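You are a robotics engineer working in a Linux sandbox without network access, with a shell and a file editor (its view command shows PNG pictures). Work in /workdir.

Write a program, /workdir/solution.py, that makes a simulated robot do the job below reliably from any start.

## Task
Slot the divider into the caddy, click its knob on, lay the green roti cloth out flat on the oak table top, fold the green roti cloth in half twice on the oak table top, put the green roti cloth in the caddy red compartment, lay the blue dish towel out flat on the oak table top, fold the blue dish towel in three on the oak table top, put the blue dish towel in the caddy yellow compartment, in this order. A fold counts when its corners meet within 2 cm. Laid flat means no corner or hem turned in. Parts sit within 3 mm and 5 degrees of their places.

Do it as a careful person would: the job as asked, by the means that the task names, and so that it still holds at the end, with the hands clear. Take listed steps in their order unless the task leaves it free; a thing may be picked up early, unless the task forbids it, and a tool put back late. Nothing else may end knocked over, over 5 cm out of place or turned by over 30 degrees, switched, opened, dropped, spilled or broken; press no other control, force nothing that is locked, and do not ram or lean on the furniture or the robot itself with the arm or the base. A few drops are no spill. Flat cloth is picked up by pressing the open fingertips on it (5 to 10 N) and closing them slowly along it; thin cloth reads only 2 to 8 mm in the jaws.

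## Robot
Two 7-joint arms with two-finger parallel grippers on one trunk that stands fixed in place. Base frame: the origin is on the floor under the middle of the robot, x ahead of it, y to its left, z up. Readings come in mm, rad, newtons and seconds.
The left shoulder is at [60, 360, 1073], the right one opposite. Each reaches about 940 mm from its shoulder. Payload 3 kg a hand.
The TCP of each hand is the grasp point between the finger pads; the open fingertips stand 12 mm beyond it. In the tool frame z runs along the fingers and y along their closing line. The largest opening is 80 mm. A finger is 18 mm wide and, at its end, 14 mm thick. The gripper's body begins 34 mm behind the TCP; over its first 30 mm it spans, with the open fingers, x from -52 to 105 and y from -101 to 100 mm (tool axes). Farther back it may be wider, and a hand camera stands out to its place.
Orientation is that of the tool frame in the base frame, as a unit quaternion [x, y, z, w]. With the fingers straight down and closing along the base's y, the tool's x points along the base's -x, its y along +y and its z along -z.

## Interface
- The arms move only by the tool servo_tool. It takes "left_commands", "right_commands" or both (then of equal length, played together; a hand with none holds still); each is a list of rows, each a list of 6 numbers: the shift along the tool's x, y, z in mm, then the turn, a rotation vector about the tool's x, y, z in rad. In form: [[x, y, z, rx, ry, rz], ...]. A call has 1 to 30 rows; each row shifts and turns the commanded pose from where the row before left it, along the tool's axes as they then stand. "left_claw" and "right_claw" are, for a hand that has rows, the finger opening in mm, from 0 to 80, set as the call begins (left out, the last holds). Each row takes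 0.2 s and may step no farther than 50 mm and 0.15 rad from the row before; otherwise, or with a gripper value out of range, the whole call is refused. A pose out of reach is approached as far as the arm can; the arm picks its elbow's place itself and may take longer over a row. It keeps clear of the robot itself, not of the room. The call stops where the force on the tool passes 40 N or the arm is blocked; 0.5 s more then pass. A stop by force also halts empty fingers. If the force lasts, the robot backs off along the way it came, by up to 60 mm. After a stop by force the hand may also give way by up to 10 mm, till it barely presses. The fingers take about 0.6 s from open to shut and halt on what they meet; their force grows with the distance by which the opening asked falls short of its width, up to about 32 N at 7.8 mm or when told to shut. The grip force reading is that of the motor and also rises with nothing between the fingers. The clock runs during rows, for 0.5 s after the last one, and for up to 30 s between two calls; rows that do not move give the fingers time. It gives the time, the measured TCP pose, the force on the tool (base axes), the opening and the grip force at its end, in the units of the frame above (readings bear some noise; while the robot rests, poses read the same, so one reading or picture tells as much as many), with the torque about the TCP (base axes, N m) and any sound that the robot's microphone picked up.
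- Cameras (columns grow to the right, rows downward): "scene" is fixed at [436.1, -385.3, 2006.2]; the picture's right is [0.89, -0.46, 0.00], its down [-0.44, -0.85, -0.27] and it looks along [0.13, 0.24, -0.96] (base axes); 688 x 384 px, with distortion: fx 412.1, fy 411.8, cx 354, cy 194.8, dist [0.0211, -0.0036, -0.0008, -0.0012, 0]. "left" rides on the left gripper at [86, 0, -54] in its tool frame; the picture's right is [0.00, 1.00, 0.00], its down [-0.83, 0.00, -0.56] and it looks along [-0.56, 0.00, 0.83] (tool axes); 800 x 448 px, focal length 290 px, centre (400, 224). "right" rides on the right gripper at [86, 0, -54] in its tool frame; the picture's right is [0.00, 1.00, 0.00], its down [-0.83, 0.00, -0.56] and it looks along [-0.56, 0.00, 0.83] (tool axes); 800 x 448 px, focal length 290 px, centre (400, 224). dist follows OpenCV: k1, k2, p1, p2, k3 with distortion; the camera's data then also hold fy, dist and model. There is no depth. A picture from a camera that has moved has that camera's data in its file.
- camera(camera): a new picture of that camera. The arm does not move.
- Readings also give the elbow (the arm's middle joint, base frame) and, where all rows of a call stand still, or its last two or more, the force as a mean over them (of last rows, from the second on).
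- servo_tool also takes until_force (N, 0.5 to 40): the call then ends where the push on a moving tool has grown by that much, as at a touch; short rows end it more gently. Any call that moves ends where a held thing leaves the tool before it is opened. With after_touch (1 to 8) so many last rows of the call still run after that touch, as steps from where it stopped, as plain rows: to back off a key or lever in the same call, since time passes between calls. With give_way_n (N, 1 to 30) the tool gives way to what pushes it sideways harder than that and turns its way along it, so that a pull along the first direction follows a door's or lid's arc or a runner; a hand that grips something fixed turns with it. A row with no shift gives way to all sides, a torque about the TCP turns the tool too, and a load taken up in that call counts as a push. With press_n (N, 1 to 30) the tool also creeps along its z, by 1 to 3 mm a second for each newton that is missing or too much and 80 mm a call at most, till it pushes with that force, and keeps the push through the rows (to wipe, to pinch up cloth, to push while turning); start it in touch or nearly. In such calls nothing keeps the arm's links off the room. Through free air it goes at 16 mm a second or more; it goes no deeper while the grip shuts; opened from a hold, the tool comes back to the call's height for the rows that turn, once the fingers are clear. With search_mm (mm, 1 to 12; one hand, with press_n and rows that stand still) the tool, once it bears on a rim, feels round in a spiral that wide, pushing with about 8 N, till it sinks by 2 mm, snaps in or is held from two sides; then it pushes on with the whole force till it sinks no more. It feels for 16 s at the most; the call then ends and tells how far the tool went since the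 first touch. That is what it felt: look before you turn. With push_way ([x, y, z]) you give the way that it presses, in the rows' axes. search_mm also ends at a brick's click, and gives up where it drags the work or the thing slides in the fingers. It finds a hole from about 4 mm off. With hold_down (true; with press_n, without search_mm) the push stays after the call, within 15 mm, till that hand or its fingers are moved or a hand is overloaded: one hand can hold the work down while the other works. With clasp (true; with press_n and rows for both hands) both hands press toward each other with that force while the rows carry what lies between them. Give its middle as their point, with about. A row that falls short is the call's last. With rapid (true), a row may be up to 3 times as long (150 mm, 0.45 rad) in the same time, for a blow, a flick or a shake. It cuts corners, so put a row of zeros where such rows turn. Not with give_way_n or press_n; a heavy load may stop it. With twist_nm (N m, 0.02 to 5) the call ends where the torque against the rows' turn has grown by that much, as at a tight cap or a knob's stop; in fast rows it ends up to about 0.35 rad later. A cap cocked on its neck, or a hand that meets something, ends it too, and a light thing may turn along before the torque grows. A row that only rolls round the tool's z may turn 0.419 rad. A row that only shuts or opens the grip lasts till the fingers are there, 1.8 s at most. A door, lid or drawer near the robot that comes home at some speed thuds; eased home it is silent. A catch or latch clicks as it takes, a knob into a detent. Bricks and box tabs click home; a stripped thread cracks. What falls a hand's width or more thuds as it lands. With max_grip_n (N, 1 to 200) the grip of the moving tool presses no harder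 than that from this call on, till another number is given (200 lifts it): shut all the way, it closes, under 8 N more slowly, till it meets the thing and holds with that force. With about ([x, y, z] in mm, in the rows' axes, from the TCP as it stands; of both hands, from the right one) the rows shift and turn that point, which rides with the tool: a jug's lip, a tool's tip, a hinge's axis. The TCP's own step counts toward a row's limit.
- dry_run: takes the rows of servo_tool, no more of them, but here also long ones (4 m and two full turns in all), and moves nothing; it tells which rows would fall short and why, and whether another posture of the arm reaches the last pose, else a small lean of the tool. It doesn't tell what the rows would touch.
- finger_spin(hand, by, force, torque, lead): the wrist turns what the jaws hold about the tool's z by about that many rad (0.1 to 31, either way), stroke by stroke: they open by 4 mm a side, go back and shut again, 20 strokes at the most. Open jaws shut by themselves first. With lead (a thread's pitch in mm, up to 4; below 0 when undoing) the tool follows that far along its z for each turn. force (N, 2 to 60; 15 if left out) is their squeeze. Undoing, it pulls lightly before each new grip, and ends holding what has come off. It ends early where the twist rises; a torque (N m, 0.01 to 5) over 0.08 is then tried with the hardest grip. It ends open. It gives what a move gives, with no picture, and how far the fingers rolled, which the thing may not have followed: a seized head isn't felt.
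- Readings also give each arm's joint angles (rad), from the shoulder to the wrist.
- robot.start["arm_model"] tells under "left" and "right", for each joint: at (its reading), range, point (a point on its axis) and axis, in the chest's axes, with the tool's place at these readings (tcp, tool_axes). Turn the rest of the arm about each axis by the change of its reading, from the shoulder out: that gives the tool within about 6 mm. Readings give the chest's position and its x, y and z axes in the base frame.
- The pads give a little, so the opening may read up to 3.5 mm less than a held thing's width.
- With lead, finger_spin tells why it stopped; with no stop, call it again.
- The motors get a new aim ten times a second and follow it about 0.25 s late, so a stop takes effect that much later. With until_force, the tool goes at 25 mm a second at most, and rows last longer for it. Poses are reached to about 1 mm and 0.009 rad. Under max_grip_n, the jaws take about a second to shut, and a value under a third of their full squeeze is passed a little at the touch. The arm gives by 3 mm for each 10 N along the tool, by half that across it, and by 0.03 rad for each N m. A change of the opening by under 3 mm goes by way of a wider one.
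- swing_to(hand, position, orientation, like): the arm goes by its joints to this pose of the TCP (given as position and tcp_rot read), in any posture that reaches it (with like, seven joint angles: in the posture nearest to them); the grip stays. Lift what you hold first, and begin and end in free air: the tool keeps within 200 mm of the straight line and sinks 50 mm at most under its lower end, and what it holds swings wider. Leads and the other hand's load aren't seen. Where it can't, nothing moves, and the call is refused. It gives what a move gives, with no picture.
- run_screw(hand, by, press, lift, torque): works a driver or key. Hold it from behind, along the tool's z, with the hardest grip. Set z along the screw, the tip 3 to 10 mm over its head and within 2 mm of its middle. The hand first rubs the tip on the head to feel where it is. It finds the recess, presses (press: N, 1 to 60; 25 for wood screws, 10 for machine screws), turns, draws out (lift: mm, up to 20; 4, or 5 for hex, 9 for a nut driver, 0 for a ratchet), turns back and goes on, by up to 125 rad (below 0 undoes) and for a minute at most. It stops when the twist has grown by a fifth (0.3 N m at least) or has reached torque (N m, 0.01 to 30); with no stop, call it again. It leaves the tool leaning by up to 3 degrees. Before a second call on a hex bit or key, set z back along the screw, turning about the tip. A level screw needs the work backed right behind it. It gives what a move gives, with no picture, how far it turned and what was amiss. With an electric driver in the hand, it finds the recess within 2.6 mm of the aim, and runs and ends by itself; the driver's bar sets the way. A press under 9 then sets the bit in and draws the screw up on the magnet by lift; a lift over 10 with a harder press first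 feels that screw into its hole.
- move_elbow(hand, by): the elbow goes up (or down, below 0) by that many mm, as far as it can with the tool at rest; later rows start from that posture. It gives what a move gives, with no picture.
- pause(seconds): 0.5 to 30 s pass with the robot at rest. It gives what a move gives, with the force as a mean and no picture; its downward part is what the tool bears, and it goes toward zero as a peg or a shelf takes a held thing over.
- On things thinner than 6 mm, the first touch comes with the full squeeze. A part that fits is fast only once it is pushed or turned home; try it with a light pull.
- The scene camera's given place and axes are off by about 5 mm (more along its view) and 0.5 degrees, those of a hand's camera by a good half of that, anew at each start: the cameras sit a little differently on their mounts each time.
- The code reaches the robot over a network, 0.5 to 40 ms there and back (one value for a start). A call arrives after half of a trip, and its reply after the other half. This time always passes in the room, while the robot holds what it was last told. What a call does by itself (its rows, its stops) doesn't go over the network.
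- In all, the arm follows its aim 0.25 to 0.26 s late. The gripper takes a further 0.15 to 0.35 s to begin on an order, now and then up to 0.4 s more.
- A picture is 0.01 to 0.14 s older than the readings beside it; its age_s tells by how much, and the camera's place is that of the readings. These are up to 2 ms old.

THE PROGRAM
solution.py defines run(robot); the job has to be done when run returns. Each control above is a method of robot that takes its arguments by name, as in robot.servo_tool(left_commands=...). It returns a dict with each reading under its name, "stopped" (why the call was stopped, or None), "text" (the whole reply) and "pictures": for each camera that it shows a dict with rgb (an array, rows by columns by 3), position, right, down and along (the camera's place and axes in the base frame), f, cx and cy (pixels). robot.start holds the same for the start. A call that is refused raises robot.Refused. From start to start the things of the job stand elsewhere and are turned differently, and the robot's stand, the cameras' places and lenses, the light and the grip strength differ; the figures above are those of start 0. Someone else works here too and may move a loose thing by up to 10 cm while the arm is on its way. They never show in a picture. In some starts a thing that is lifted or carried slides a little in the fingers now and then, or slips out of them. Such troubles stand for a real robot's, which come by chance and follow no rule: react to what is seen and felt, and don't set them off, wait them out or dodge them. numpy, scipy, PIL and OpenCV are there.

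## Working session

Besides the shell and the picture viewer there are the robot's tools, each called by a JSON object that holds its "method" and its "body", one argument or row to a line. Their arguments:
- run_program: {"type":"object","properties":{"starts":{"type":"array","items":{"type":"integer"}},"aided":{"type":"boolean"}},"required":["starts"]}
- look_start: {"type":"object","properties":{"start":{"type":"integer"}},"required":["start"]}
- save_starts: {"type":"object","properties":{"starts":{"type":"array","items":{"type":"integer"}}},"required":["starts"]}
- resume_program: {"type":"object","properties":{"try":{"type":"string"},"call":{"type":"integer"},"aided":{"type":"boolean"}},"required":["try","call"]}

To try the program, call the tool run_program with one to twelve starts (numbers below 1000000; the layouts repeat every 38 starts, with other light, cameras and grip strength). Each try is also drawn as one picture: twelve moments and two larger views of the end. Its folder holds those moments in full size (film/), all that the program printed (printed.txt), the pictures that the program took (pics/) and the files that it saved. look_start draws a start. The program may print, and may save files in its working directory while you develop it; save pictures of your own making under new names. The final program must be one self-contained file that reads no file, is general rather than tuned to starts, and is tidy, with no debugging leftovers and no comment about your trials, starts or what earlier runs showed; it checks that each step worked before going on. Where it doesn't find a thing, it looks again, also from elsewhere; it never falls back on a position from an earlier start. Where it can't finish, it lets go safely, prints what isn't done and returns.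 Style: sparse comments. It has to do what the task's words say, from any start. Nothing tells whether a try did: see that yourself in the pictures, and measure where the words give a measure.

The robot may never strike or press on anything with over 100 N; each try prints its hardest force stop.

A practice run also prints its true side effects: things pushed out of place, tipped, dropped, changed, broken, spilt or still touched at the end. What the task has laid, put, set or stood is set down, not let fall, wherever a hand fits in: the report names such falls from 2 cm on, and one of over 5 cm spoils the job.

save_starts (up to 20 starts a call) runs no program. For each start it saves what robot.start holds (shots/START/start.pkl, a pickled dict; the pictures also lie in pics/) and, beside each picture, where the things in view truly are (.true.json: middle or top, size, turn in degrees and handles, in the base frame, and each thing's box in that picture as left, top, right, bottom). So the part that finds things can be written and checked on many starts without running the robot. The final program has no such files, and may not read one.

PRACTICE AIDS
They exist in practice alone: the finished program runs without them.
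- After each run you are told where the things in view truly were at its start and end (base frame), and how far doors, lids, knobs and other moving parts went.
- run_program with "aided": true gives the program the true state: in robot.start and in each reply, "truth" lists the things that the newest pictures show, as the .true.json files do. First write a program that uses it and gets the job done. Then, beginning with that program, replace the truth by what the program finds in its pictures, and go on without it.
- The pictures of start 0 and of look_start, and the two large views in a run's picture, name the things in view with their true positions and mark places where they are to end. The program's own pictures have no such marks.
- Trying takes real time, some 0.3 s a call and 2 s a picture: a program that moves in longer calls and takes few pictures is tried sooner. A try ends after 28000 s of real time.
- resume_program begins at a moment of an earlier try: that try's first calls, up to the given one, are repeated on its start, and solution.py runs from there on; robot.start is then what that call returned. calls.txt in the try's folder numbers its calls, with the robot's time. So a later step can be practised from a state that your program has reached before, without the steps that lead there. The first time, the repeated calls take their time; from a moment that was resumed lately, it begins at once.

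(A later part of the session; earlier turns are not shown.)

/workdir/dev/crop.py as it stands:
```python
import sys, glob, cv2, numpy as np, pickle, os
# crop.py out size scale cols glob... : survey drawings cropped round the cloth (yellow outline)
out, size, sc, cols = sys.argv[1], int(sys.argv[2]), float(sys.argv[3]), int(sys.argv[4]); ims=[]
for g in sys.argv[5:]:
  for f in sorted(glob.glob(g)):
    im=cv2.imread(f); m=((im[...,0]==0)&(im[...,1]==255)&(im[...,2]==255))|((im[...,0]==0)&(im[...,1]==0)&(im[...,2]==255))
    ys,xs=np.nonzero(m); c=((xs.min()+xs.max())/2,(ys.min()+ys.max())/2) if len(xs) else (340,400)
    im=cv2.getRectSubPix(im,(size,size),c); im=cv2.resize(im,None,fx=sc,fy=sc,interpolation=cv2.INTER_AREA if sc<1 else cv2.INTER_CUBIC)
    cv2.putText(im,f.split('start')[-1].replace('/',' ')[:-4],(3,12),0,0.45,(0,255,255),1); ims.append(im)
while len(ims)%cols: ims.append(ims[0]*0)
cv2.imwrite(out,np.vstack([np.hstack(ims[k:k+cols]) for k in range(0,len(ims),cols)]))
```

{"method": "run_program", "body": {
  "starts": [0,2,3,4,5,6,8,30,15,20,22,36],
  "aided": true
}}

```text
start 0: the program ran to its end; ended at 500 s after 204 calls; force stops 0; side effects: none; picture: runs/014_start0/film.png
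truly, at the start (base frame, mm): caddy divider middle [790.0, -328.0, 767.0], turned -12.0 degrees; divider knob middle [767.0, -152.0, 742.0], turned -93.0 degrees; green roti cloth middle [480.0, 359.0, 746.0]; oak table top top [680.0, -50.0, 730.0], turned -90.0 degrees; caddy red compartment top [530.0, -467.0, 736.0], turned -90.0 degrees; blue dish towel middle [772.0, 228.0, 751.0]; caddy yellow compartment top [530.0, -280.0, 736.0], turned -90.0 degrees; linen caddy middle [530.0, -378.0, 755.0], turned -90.0 degrees
truly, at the end (base frame, mm): caddy divider middle [790.0, -328.0, 767.0], turned -12.0 degrees; divider knob middle [767.0, -152.0, 742.0], turned -93.0 degrees; green roti cloth middle [585.0, 60.0, 734.0]; oak table top top [680.0, -50.0, 730.0], turned -90.0 degrees; caddy red compartment top [530.0, -467.0, 736.0], turned -90.0 degrees; blue dish towel middle [675.0, 410.0, 742.0]; caddy yellow compartment top [530.0, -280.0, 736.0], turned -90.0 degrees; linen caddy middle [530.0, -378.0, 755.0], turned -90.0 degrees; divider holder middle [790.0, -328.0, 741.0], turned -102.0 degrees
one one | 34 hem +1 136 139 | 75 288 262 276 268 d4 hem -1 246 251 | 81 275 288 282 294 d3 hem +1 245 257 | 80 273 286 273 295 d3 hem -1 252 263 | 78 267 290 267 292 d5 hem +1 248 258 | 78 263 280 276 295 d5 hem TROUBLE a pose was out of reach | 58 pair TROUBLE a pose was out of reach | 28 

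| 28 pair -1 235 249 | 59 hem +1 206 222 | 78 280 279 278 273 d3 hem -1 227 237 | 81 286 293 290 275 d11 hem -1 233 240 | 81 276 289 284 291 d11 hem +1 251 268 | 81 278 291 278 292 d5 hem +1 255 273 | 81 277 291 279 293 d5 hem +1 257 270 | 82 280 293 278 293 d5 
[2.3, 1.9] half 300 135 283 144 d7 NOPLAN 
real 2041

start 2: the program ran to its end; ended at 410 s after 163 calls; force stops 0; side effects: none; picture: runs/014_start2/film.png
truly, at the start (base frame, mm): caddy divider middle [736.0, -348.0, 767.0], turned -2.0 degrees; divider knob middle [766.0, -163.0, 742.0], turned -95.0 degrees; green roti cloth middle [488.0, 326.0, 748.0]; oak table top top [680.0, -50.0, 730.0], turned -90.0 degrees; caddy red compartment top [530.0, -467.0, 736.0], turned -90.0 degrees; blue dish towel middle [746.0, 284.0, 749.0]; caddy yellow compartment top [530.0, -280.0, 736.0], turned -90.0 degrees; linen caddy middle [530.0, -378.0, 755.0], turned -90.0 degrees; divider holder middle [736.0, -348.0, 741.0], turned -92.0 degrees
truly, at the end (base frame, mm): caddy divider middle [736.0, -348.0, 767.0], turned -2.0 degrees; divider knob middle [766.0, -163.0, 742.0], turned -95.0 degrees; green roti cloth middle [560.0, 44.0, 735.0]; oak table top top [680.0, -50.0, 730.0], turned -90.0 degrees; caddy red compartment top [530.0, -467.0, 736.0], turned -90.0 degrees; blue dish towel middle [617.0, 430.0, 738.0]; caddy yellow compartment top [530.0, -280.0, 736.0], turned -90.0 degrees; linen caddy middle [530.0, -378.0, 755.0], turned -90.0 degrees; divider holder middle [736.0, -348.0, 741.0], turned -92.0 degrees
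one one | 30 skew -1 275 301 | 53 hem +1 228 244 | 75 262 291 253 286 d3 hem -1 243 260 | 85 291 292 287 291 d7 
[10.1, 10.3] half 296 143 300 148 d11 EMPTY [3.8, 2.7] EMPTY [8.8, 2.7] 
| 42 hem -1 246 258 | 45 hem +1 240 255 | 49 pair -1 229 253 | 84 288 286 290 293 d7 
[2.0, 2.2] half 286 145 302 149 d7 EMPTY [10.5, 2.7] [10.2, 5.5] quarter 147 146 159 160 d15 EMPTY [2.3] EMPTY [2.1] E3t 147 148 154 153 d11 EMPTY [2.1] EMPTY [2.5] O 144 151 158 150 d18 
real 1959

start 3: the program ran to its end; ended at 322 s after 134 calls; force stops 0; side effects: roti cloth is still touched; picture: runs/014_start3/film.png
truly, at the start (base frame, mm): caddy divider middle [824.0, -290.0, 767.0], turned 1.0 degrees; divider knob middle [891.0, -233.0, 742.0], turned -30.0 degrees; green roti cloth middle [514.0, 340.0, 749.0]; oak table top top [730.0, -50.0, 730.0], turned -90.0 degrees; caddy red compartment top [580.0, -467.0, 736.0], turned -90.0 degrees; blue dish towel middle [775.0, 154.0, 747.0]; caddy yellow compartment top [580.0, -280.0, 736.0], turned -90.0 degrees; linen caddy middle [580.0, -378.0, 755.0], turned -90.0 degrees; divider holder middle [824.0, -290.0, 741.0], turned -89.0 degrees
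truly, at the end (base frame, mm): caddy divider middle [824.0, -290.0, 767.0], turned 1.0 degrees; divider knob middle [891.0, -233.0, 742.0], turned -30.0 degrees; green roti cloth middle [586.0, 44.0, 733.0]; oak table top top [730.0, -50.0, 730.0], turned -90.0 degrees; caddy red compartment top [580.0, -467.0, 736.0], turned -90.0 degrees; blue dish towel middle [691.0, 418.0, 744.0]; caddy yellow compartment top [580.0, -280.0, 736.0], turned -90.0 degrees; divider holder middle [824.0, -290.0, 741.0], turned -89.0 degrees; linen caddy middle [580.0, -378.0, 755.0], turned -90.0 degrees
one one | 35 hem +1 164 175 | 83 284 279 291 294 d5 hem -1 243 256 | 84 288 286 288 298 d5 
[4.0, 2.4] half 293 139 300 150 d10 [11.3, 10.0] quarter 154 143 157 177 d6 
| 24 hem -1 117 131 | 24 one | 29 pair -1 234 255 | 42 hem +1 185 194 | 84 290 292 282 293 d7 
[2.1, 2.0] half 288 148 297 132 d8 EMPTY [4.7, 2.1] EMPTY [5.2, 2.5] 
real 1558

start 4: the program ran to its end; ended at 423 s after 172 calls; force stops 0; side effects: roti cloth is still touched; picture: runs/014_start4/film.png
truly, at the start (base frame, mm): caddy divider middle [688.0, -251.0, 767.0], turned 4.0 degrees; divider knob middle [891.0, -215.0, 742.0], turned 141.0 degrees; green roti cloth middle [405.0, 388.0, 747.0]; oak table top top [630.0, 0.0, 730.0], turned -90.0 degrees; blue dish towel middle [793.0, 269.0, 747.0]; caddy yellow compartment top [480.0, -230.0, 736.0], turned -90.0 degrees; divider holder middle [688.0, -251.0, 741.0], turned -86.0 degrees; linen caddy middle [480.0, -328.0, 755.0], turned -90.0 degrees
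truly, at the end (base frame, mm): caddy divider middle [688.0, -251.0, 767.0], turned 4.0 degrees; divider knob middle [891.0, -215.0, 742.0], turned 141.0 degrees; green roti cloth middle [584.0, 95.0, 733.0]; oak table top top [630.0, 0.0, 730.0], turned -90.0 degrees; caddy red compartment top [480.0, -417.0, 736.0], turned -90.0 degrees; blue dish towel middle [624.0, 476.0, 737.0]; caddy yellow compartment top [480.0, -230.0, 736.0], turned -90.0 degrees; divider holder middle [688.0, -251.0, 741.0], turned -86.0 degrees; linen caddy middle [480.0, -328.0, 755.0], turned -90.0 degrees
one one | 38 skew +1 229 275 | 76 291 250 263 305 d16 hem -1 246 257 | 84 279 283 298 295 d7 hem TROUBLE a pose was out of reach | 50 hem +1 238 254 | 84 282 291 289 296 d7 
[11.2, 2.4] half 296 144 297 150 d11 EMPTY [8.7, 2.3] EMPTY [3.0, 2.5] 
| 43 hem -1 247 263 | 44 hem +1 250 269 | 44 pair -1 255 279 | 44 hem +1 255 266 | 54 hem -1 233 256 | 87 296 290 295 299 d2 
[2.1, 2.0] half 293 145 296 142 d2 EMPTY [1.9, 2.6] EMPTY [2.6, 2.4] 
real 1911

start 5: the program ran to its end; ended at 346 s after 142 calls; force stops 0; side effects: none; picture: runs/014_start5/film.png
truly, at the start (base frame, mm): caddy divider middle [713.0, -208.0, 767.0], turned 4.0 degrees; divider knob middle [868.0, -225.0, 742.0], turned 97.0 degrees; green roti cloth middle [453.0, 317.0, 751.0]; oak table top top [630.0, 0.0, 730.0], turned -90.0 degrees; caddy red compartment top [480.0, -417.0, 736.0], turned -90.0 degrees; blue dish towel middle [770.0, 308.0, 749.0]; caddy yellow compartment top [480.0, -230.0, 736.0], turned -90.0 degrees; linen caddy middle [480.0, -328.0, 755.0], turned -90.0 degrees; divider holder middle [713.0, -208.0, 741.0], turned -86.0 degrees
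truly, at the end (base frame, mm): caddy divider middle [713.0, -208.0, 767.0], turned 4.0 degrees; divider knob middle [868.0, -225.0, 742.0], turned 97.0 degrees; green roti cloth middle [556.0, 67.0, 740.0]; oak table top top [630.0, 0.0, 730.0], turned -90.0 degrees; caddy red compartment top [480.0, -417.0, 736.0], turned -90.0 degrees; blue dish towel middle [634.0, 468.0, 737.0]; caddy yellow compartment top [480.0, -230.0, 736.0], turned -90.0 degrees; linen caddy middle [480.0, -328.0, 755.0], turned -90.0 degrees; divider holder middle [713.0, -208.0, 741.0], turned -86.0 degrees
one one | 26 hem -1 134 145 | 44 pair EMPTY [0.0, 1.9] | 47 hem -1 135 192 | 45 pair +1 213 222 | 80 288 277 284 297 d25 hem -1 203 226 | 41 skew -1 217 230 | 42 pair +1 234 251 | 83 284 287 293 288 d7 
[2.3, 2.2] half 298 136 287 150 d5 EMPTY [11.0, 2.8] [10.3, 3.0] quarter 158 145 151 171 d10 EMPTY [2.7] 4.7 O 142 154 113 165 d13 
real 1730

start 6: the program ran to its end; ended at 328 s after 139 calls; force stops 1, the hardest at 40 N; side effects: none; picture: runs/014_start6/film.png
truly, at the start (base frame, mm): caddy divider middle [795.0, -190.0, 767.0], turned 19.0 degrees; divider knob middle [576.0, -91.0, 742.0], turned 66.0 degrees; green roti cloth middle [467.0, 361.0, 747.0]; oak table top top [680.0, -50.0, 730.0], turned -90.0 degrees; caddy red compartment top [530.0, -467.0, 736.0], turned -90.0 degrees; blue dish towel middle [790.0, 174.0, 751.0]; caddy yellow compartment top [530.0, -280.0, 736.0], turned -90.0 degrees; linen caddy middle [530.0, -378.0, 755.0], turned -90.0 degrees; divider holder middle [795.0, -190.0, 741.0], turned -71.0 degrees
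truly, at the end (base frame, mm): caddy divider middle [795.0, -190.0, 767.0], turned 19.0 degrees; divider knob middle [576.0, -91.0, 742.0], turned 66.0 degrees; green roti cloth middle [584.0, 50.0, 734.0]; oak table top top [680.0, -50.0, 730.0], turned -90.0 degrees; caddy red compartment top [530.0, -467.0, 736.0], turned -90.0 degrees; blue dish towel middle [646.0, 410.0, 741.0]; caddy yellow compartment top [530.0, -280.0, 736.0], turned -90.0 degrees; linen caddy middle [530.0, -378.0, 755.0], turned -90.0 degrees; divider holder middle [795.0, -190.0, 741.0], turned -71.0 degrees
one one | 29 skew -1 286 365 | 52 hem +1 239 250 | 82 287 289 284 286 d3 
[2.6, 10.5] half 289 144 292 147 d4 [11.6, 3.2] quarter 145 144 150 169 d11 EMPTY [2.2] EMPTY [2.1] K 145 146 170 167 d31 
| 23 one | 28 skew -1 271 295 | 59 hem +1 213 226 | 82 282 290 282 291 d12 hem -1 229 240 | 83 284 293 282 294 d6 
[2.3, 2.2] half 295 137 295 143 d5 NOPLAN 
real 1480

start 8: the program ran to its end; ended at 471 s after 207 calls; force stops 2, the hardest at 40 N; side effects: none; picture: runs/014_start8/film.png
truly, at the start (base frame, mm): caddy divider middle [769.0, -218.0, 767.0], turned 3.0 degrees; divider knob middle [871.0, -135.0, 742.0], turned -139.0 degrees; green roti cloth middle [511.0, 290.0, 747.0]; oak table top top [680.0, -50.0, 730.0], turned -90.0 degrees; caddy red compartment top [530.0, -467.0, 736.0], turned -90.0 degrees; blue dish towel middle [784.0, 245.0, 745.0]; caddy yellow compartment top [530.0, -280.0, 736.0], turned -90.0 degrees; linen caddy middle [530.0, -378.0, 755.0], turned -90.0 degrees; divider holder middle [769.0, -218.0, 741.0], turned -87.0 degrees
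truly, at the end (base frame, mm): caddy divider middle [769.0, -218.0, 767.0], turned 3.0 degrees; divider knob middle [871.0, -135.0, 742.0], turned -139.0 degrees; green roti cloth middle [566.0, 11.0, 740.0]; oak table top top [680.0, -50.0, 730.0], turned -90.0 degrees; caddy red compartment top [530.0, -467.0, 736.0], turned -90.0 degrees; blue dish towel middle [614.0, 436.0, 737.0]; caddy yellow compartment top [530.0, -280.0, 736.0], turned -90.0 degrees; linen caddy middle [530.0, -378.0, 755.0], turned -90.0 degrees; divider holder middle [769.0, -218.0, 741.0], turned -87.0 degrees
one one | 26 skew TROUBLE stopped in row 18 (left hand): the force on the tool passed its limit at 40 N (the readings are from after the stop); the commanded pose is now the measured one | 25 skew -1 248 309 | 46 hem +1 246 261 | 83 286 294 280 287 d4 hem -1 248 259 | 82 285 294 279 290 d5 hem -1 232 250 | 84 282 290 293 291 d5 
[2.6, 2.4] half 289 146 303 145 d4 [4.2, 3.1] quarter 150 143 149 167 d12 EMPTY [2.9] EMPTY [2.9] E2 150 140 151 159 d16 
| 22 one | 32 skew +1 239 257 | 51 hem -1 250 255 | 83 284 286 292 289 d8 
[2.3, 2.4] half 285 136 303 149 d8 [3.0, 3.4] quarter 136 144 151 152 d8 3.1 E1b 145 148 145 151 d7 EMPTY [1.9] EMPTY [2.3] K 155 155 135 145 d12 4.2 O 140 156 129 137 d9 
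real 2213

start 30: the program ran to its end; ended at 435 s after 184 calls; force stops 0; side effects: roti cloth is still touched; picture: runs/014_start30/film.png
truly, at the start (base frame, mm): caddy divider middle [749.0, -257.0, 767.0], turned 1.0 degrees; divider knob middle [879.0, -144.0, 742.0], turned -118.0 degrees; green roti cloth middle [508.0, 381.0, 747.0]; oak table top top [680.0, 0.0, 730.0], turned -90.0 degrees; caddy red compartment top [530.0, -417.0, 736.0], turned -90.0 degrees; blue dish towel middle [771.0, 338.0, 751.0]; caddy yellow compartment top [530.0, -230.0, 736.0], turned -90.0 degrees; linen caddy middle [530.0, -328.0, 755.0], turned -90.0 degrees; divider holder middle [749.0, -257.0, 741.0], turned -89.0 degrees
truly, at the end (base frame, mm): caddy divider middle [749.0, -257.0, 767.0], turned 1.0 degrees; divider knob middle [879.0, -144.0, 742.0], turned -118.0 degrees; green roti cloth middle [584.0, 98.0, 733.0]; oak table top top [680.0, 0.0, 730.0], turned -90.0 degrees; caddy red compartment top [530.0, -417.0, 736.0], turned -90.0 degrees; blue dish towel middle [655.0, 478.0, 742.0]; caddy yellow compartment top [530.0, -230.0, 736.0], turned -90.0 degrees; divider holder middle [749.0, -257.0, 741.0], turned -89.0 degrees; linen caddy middle [530.0, -328.0, 755.0], turned -90.0 degrees
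one one | 25 hem +1 166 178 | 56 hem -1 199 212 | 82 286 285 286 287 d5 
[2.6, 2.7] half 285 146 300 143 d9 [3.3, 3.6] quarter 145 148 150 173 d13 4.4 C 145 157 161 172 d21 
| 23 one | 31 hem -1 127 144 | 34 hem +1 180 193 | 34 hem +1 187 203 | 35 pair +1 199 210 | 69 289 290 279 197 d13 hem -1 240 247 | 83 287 288 290 289 d11 hem -1 240 252 | 83 280 292 279 295 d5 
[11.6, 2.1] half 293 149 297 157 d7 EMPTY [1.8, 9.6] EMPTY [2.1, 9.1] 
real 2163

start 15: the program ran to its end; ended at 561 s after 234 calls; force stops 1, the hardest at 40 N; side effects: none; picture: runs/014_start15/film.png
truly, at the start (base frame, mm): caddy divider middle [711.0, -221.0, 767.0], turned 0.0 degrees; divider knob middle [839.0, -25.0, 742.0], turned -12.0 degrees; green roti cloth middle [473.0, 384.0, 748.0]; oak table top top [630.0, 0.0, 730.0], turned -90.0 degrees; blue dish towel middle [705.0, 340.0, 746.0]; caddy yellow compartment top [480.0, -230.0, 736.0], turned -90.0 degrees; divider holder middle [711.0, -221.0, 741.0], turned -90.0 degrees; linen caddy middle [480.0, -328.0, 755.0], turned -90.0 degrees
truly, at the end (base frame, mm): caddy divider middle [710.0, -225.0, 767.0], turned 0.0 degrees; divider knob middle [839.0, -25.0, 742.0], turned -12.0 degrees; green roti cloth middle [850.0, 501.0, 757.0]; oak table top top [630.0, 0.0, 730.0], turned -90.0 degrees; caddy red compartment top [480.0, -417.0, 736.0], turned -90.0 degrees; blue dish towel middle [575.0, 86.0, 735.0]; caddy yellow compartment top [480.0, -230.0, 736.0], turned -90.0 degrees; linen caddy middle [480.0, -328.0, 755.0], turned -90.0 degrees; divider holder middle [711.0, -221.0, 741.0], turned -90.0 degrees
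| 27 one | 40 hem +1 251 261 | 78 272 312 216 329 d17 hem -1 281 296 | 97 256 391 261 359 d16 hem +1 335 350 | 100 255 384 258 389 d5 
[2.8, 2.9] thirds 266 132 259 135 d4 EMPTY [2.4, 2.4] EMPTY [2.7, 2.8] move50_4_1 263 129 264 130 d4 EMPTY [2.4, 2.8] EMPTY [2.7, 3.1] move50_0_1 263 129 262 130 d5 EMPTY [2.5, 5.7] EMPTY [4.1, 2.8] move50_4_-1 258 128 264 130 d5 
| 33 hem EMPTY [0.0, 1.7] | 34 hem TROUBLE a pose was out of reach | 27 pair -1 214 359 | 62 hem +1 212 217 | 99 385 258 382 258 d20 hem -1 214 235 | 98 382 260 386 258 d26 hem -1 334 350 | 98 255 387 256 385 d16 hem +1 318 329 | 98 256 385 256 386 d11 
[3.3, 2.7] thirds 269 133 264 127 d5 [3.7, 4.2] move50_4_-1 264 147 282 128 d24 EMPTY [0.1, 5.4] EMPTY [1.3, 3.0] move50_0_1 263 150 272 126 d23 EMPTY [1.8, 2.6] EMPTY [1.7, 2.6] move50_4_1 258 151 283 124 d26 
real 2178

start 20: the program ran to its end; ended at 432 s after 188 calls; force stops 0; side effects: none; picture: runs/014_start20/film.png
truly, at the start (base frame, mm): caddy divider middle [853.0, -250.0, 767.0], turned 21.0 degrees; divider knob middle [755.0, -48.0, 742.0], turned -9.0 degrees; green roti cloth middle [513.0, 357.0, 747.0]; oak table top top [680.0, -50.0, 730.0], turned -90.0 degrees; caddy red compartment top [530.0, -467.0, 736.0], turned -90.0 degrees; blue dish towel middle [762.0, 247.0, 747.0]; caddy yellow compartment top [530.0, -280.0, 736.0], turned -90.0 degrees; linen caddy middle [530.0, -378.0, 755.0], turned -90.0 degrees
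truly, at the end (base frame, mm): caddy divider middle [853.0, -250.0, 767.0], turned 21.0 degrees; divider knob middle [755.0, -48.0, 742.0], turned -10.0 degrees; green roti cloth middle [838.0, 447.0, 755.0]; oak table top top [680.0, -50.0, 730.0], turned -90.0 degrees; caddy red compartment top [530.0, -467.0, 736.0], turned -90.0 degrees; blue dish towel middle [596.0, 46.0, 738.0]; caddy yellow compartment top [530.0, -280.0, 736.0], turned -90.0 degrees; linen caddy middle [530.0, -378.0, 755.0], turned -90.0 degrees
| 24 one | 40 skew +1 277 309 | 62 hem -1 319 339 | 93 253 382 248 361 d11 hem +1 332 349 | 96 255 378 246 384 d5 
[2.5, 2.9] thirds 260 137 257 130 d9 [4.2, 8.0] move60_4_1 259 128 258 131 d7 EMPTY [2.5, 2.5] EMPTY [2.2, 2.1] move50_4_-1 261 130 255 130 d4 EMPTY [2.7, 3.6] [8.8, 4.0] move60_0_1 256 106 267 146 d12 
| 33 hem TROUBLE a pose was out of reach | 25 skew -1 216 361 | 49 hem +1 177 189 | 96 382 247 376 258 d6 
[3.0, 2.9] thirds 132 260 128 259 d3 EMPTY [4.3, 2.9] EMPTY [10.4, 2.3] move60_0_1 125 258 131 258 d8 EMPTY [2.4, 2.9] EMPTY [2.2, 2.8] move50_4_-1 124 258 129 261 d7 [3.2, 7.6] move60_4_1 123 260 114 254 d4 
real 2051

start 22: the program ran to its end; ended at 399 s after 176 calls; force stops 0; side effects: none; picture: runs/014_start22/film.png
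truly, at the start (base frame, mm): caddy divider middle [754.0, -245.0, 767.0], turned -3.0 degrees; divider knob middle [896.0, -83.0, 742.0], turned -88.0 degrees; green roti cloth middle [478.0, 306.0, 746.0]; oak table top top [680.0, -50.0, 730.0], turned -90.0 degrees; caddy red compartment top [530.0, -467.0, 736.0], turned -90.0 degrees; blue dish towel middle [807.0, 216.0, 749.0]; caddy yellow compartment top [530.0, -280.0, 736.0], turned -90.0 degrees; linen caddy middle [530.0, -378.0, 755.0], turned -90.0 degrees; divider holder middle [754.0, -245.0, 741.0], turned -93.0 degrees; turmeric cup middle [625.0, 625.0, 753.0], turned -90.0 degrees; saffron cup middle [710.0, 625.0, 753.0], turned -90.0 degrees
truly, at the end (base frame, mm): caddy divider middle [754.0, -245.0, 767.0], turned -3.0 degrees; divider knob middle [896.0, -83.0, 742.0], turned -88.0 degrees; green roti cloth middle [826.0, 464.0, 751.0]; oak table top top [680.0, -50.0, 730.0], turned -90.0 degrees; caddy red compartment top [530.0, -467.0, 736.0], turned -90.0 degrees; blue dish towel middle [482.0, 153.0, 737.0]; caddy yellow compartment top [530.0, -280.0, 736.0], turned -90.0 degrees; linen caddy middle [530.0, -378.0, 755.0], turned -90.0 degrees; divider holder middle [754.0, -245.0, 741.0], turned -93.0 degrees
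| 24 one EMPTY [0.1] | 26 one | 41 hem +1 152 163 | 10 one | 62 hem +1 223 236 | 76 hem -1 279 355 | 100 256 387 258 387 d5 
[2.6, 2.8] thirds 265 131 262 125 d6 EMPTY [2.5, 2.6] EMPTY [3.3, 2.8] move50_0_1 268 120 257 136 d7 EMPTY [3.3, 2.9] [3.9, 3.8] move60_4_-1 269 144 260 147 d8 EMPTY [2.4, 2.0] EMPTY [2.4, 1.6] move44_4_1 267 131 264 151 d6 
| 37 hem -1 216 219 | 35 pair EMPTY [2.7, 0.0] | 36 hem EMPTY [2.3, 0.0] | 36 pair EMPTY [3.4, 0.1] | 36 hem EMPTY [2.5, 0.1] | 36 pair EMPTY [2.7, 0.0] | 36 hem EMPTY [2.9, 0.0] | 36 

real 1725

start 36: the program ran to its end; ended at 429 s after 181 calls; force stops 0; side effects: none; picture: runs/014_start36/film.png
truly, at the start (base frame, mm): caddy divider middle [831.0, -333.0, 767.0], turned 26.0 degrees; divider knob middle [829.0, -52.0, 742.0], turned -8.0 degrees; green roti cloth middle [492.0, 300.0, 746.0]; oak table top top [730.0, -50.0, 730.0], turned -90.0 degrees; caddy red compartment top [580.0, -467.0, 736.0], turned -90.0 degrees; blue dish towel middle [824.0, 238.0, 750.0]; caddy yellow compartment top [580.0, -280.0, 736.0], turned -90.0 degrees
truly, at the end (base frame, mm): caddy divider middle [831.0, -333.0, 767.0], turned 26.0 degrees; divider knob middle [829.0, -52.0, 742.0], turned -8.0 degrees; green roti cloth middle [832.0, 459.0, 754.0]; oak table top top [730.0, -50.0, 730.0], turned -90.0 degrees; caddy red compartment top [580.0, -467.0, 736.0], turned -90.0 degrees; blue dish towel middle [587.0, 129.0, 736.0]; caddy yellow compartment top [580.0, -280.0, 736.0], turned -90.0 degrees; linen caddy middle [580.0, -378.0, 755.0], turned -90.0 degrees; divider holder middle [831.0, -333.0, 741.0], turned -64.0 degrees
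| 22 one | 54 skew -1 344 372 | 60 hem +1 302 353 | 97 257 382 249 382 d5 
[3.6, 3.0] thirds 260 145 257 133 d7 EMPTY [2.7, 2.1] EMPTY [2.4, 2.2] move44_4_1 259 136 258 127 d10 EMPTY [2.7, 2.8] EMPTY [2.6, 3.3] move60_4_1 261 127 259 127 d6 [3.0, 3.5] move50_0_-1 256 124 258 127 d6 
| 32 hem -1 205 207 | 37 hem -1 207 222 | 42 hem -1 137 152 | 35 skew +1 208 221 | 54 skew -1 230 262 | 51 hem +1 179 190 | 61 hem +1 171 181 | 62 

real 1999
```

```bash
cd /workdir && set -f; python dev/crop.py view/a.png 300 0.9 7 'runs/014_start15/s*thirds.png' 'runs/014_start15/s*move*.png' 'runs/014_start20/s*thirds.png' 'runs/014_start20/s*move*.png' 'runs/014_start22/s*thirds.png' 'runs/014_start22/s*move*.png' 'runs/014_start36/s*thirds.png' 'runs/014_start36/s*move*.png'; A=""; for s in 2 3 5 6 8 30; do A="$A runs/014_start$s/s*_[qEKCO]*.png"; done;  python dev/crop.py view/b.png 220 1.2 7 $A; set +f; grep -h -E "out of reach|passed its limit" runs/014_start*/log.txt | grep ^ended | cut -c1-300; grep -h dry runs/014_start{0,6}/log.txt | cut -c1-200 | tail -5
```

```text
ended t 229.7 ['right hand out of reach, approached as far as the arm can: row 5 (row 5: the arm would meet the other arm; short by 4.0 mm and 0.017 rad)'] ('l', [718.6, 210.7, 874.6], [0.1, -1.1, 0.2], 2.2) ('r', [518.7, 193.6, 872.2], [-0.3, -0.3, -0.2], 1.9)
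ended t 257.0 ['left hand out of reach, approached as far as the arm can: row 7 (row 7: the arm would meet the other arm; short by 18.0 mm and 0.105 rad)'] ('l', [534.5, 70.3, 887.5], [0.3, -0.5, 0.1], 1.8) ('r', [709.3, 8.4, 896.4], [-0.8, 0.9, 0.3], 1.8)
ended t 277.9 ['left hand out of reach, approached as far as the arm can: row 7 (row 7: the arm would meet the other arm; short by 21.0 mm and 0.105 rad)'] ('l', [510.3, 86.5, 901.6], [0.0, 0.8, -0.3], 3.0) ('r', [662.0, 39.4, 914.4], [0.0, 0.1, 0.4], 2.6)
ended t 400.8 ['stops so far: 1, the hardest at 40 N', 'stopped in row 4 (left hand): the force on the tool passed its limit at 40 N (the readings are from after the stop); the commanded pose is now the measured one'] ('l', [382.0, 150.4, 743.8], [0.5, -0.4, 3.9], 40.0) ('r', [694.2, -1.7, 744.0], [
ended t 259.8 ['left hand out of reach, approached as far as the arm can: row 8 (row 8: the arm would meet the other arm; short by 20.0 mm and 0.087 rad)'] ('l', [542.5, 64.4, 933.6], [-0.1, -0.1, -0.3], 2.4) ('r', [676.6, 6.6, 947.3], [-0.1, 0.4, -0.3], 2.1)
ended t 131.8 ['right hand out of reach, approached as far as the arm can: row 8 (row 8: the arm would meet the other arm; short by 22.0 mm and 0.087 rad)'] ('l', [697.8, 271.0, 924.1], [-0.3, 0.4, -0.4], 2.1) ('r', [530.9, 197.4, 911.8], [0.0, -0.3, -0.4], 2.2)
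ended t 66.5 ['stops so far: 1, the hardest at 40 N', 'stopped in row 1 (left hand): the force on the tool passed its limit at 40 N (the readings are from after the stop); the commanded pose is now the measured one'] ('l', [467.7, 273.0, 742.4], [0.6, 0.7, -0.1], 11.6) ('r', [392.7, -14.1, 744.2], [
ended t 74.3 ['stops so far: 1, the hardest at 40 N', 'stopped in row 18 (left hand): the force on the tool passed its limit at 40 N (the readings are from after the stop); the commanded pose is now the measured one'] ('l', [469.4, 261.1, 742.2], [-0.4, 0.9, 0.4], 39.7) ('r', [445.7, -0.8, 749.5], [
ended t 91.6 ['stops so far: 2, the hardest at 40 N', 'stopped in row 1 (left hand): the force on the tool passed its limit at 40 N (the readings are from after the stop); the commanded pose is now the measured one'] ('l', [471.7, 261.2, 743.1], [1.3, 0.5, -0.2], 24.9) ('r', [456.0, 3.5, 743.8], [0.
dry left hand would fall short: row 19 (row 19: the arm would meet the other arm; short by 25.0 mm and 0.0 rad; another posture of the arm reaches the last pose)
dry right hand would fall short: row 13, 19 (row 13: the arm would meet the other arm; short by 37.0 mm and 0.0 rad; no clear posture reaches the last pose from here; it does with the tool turned by [
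```

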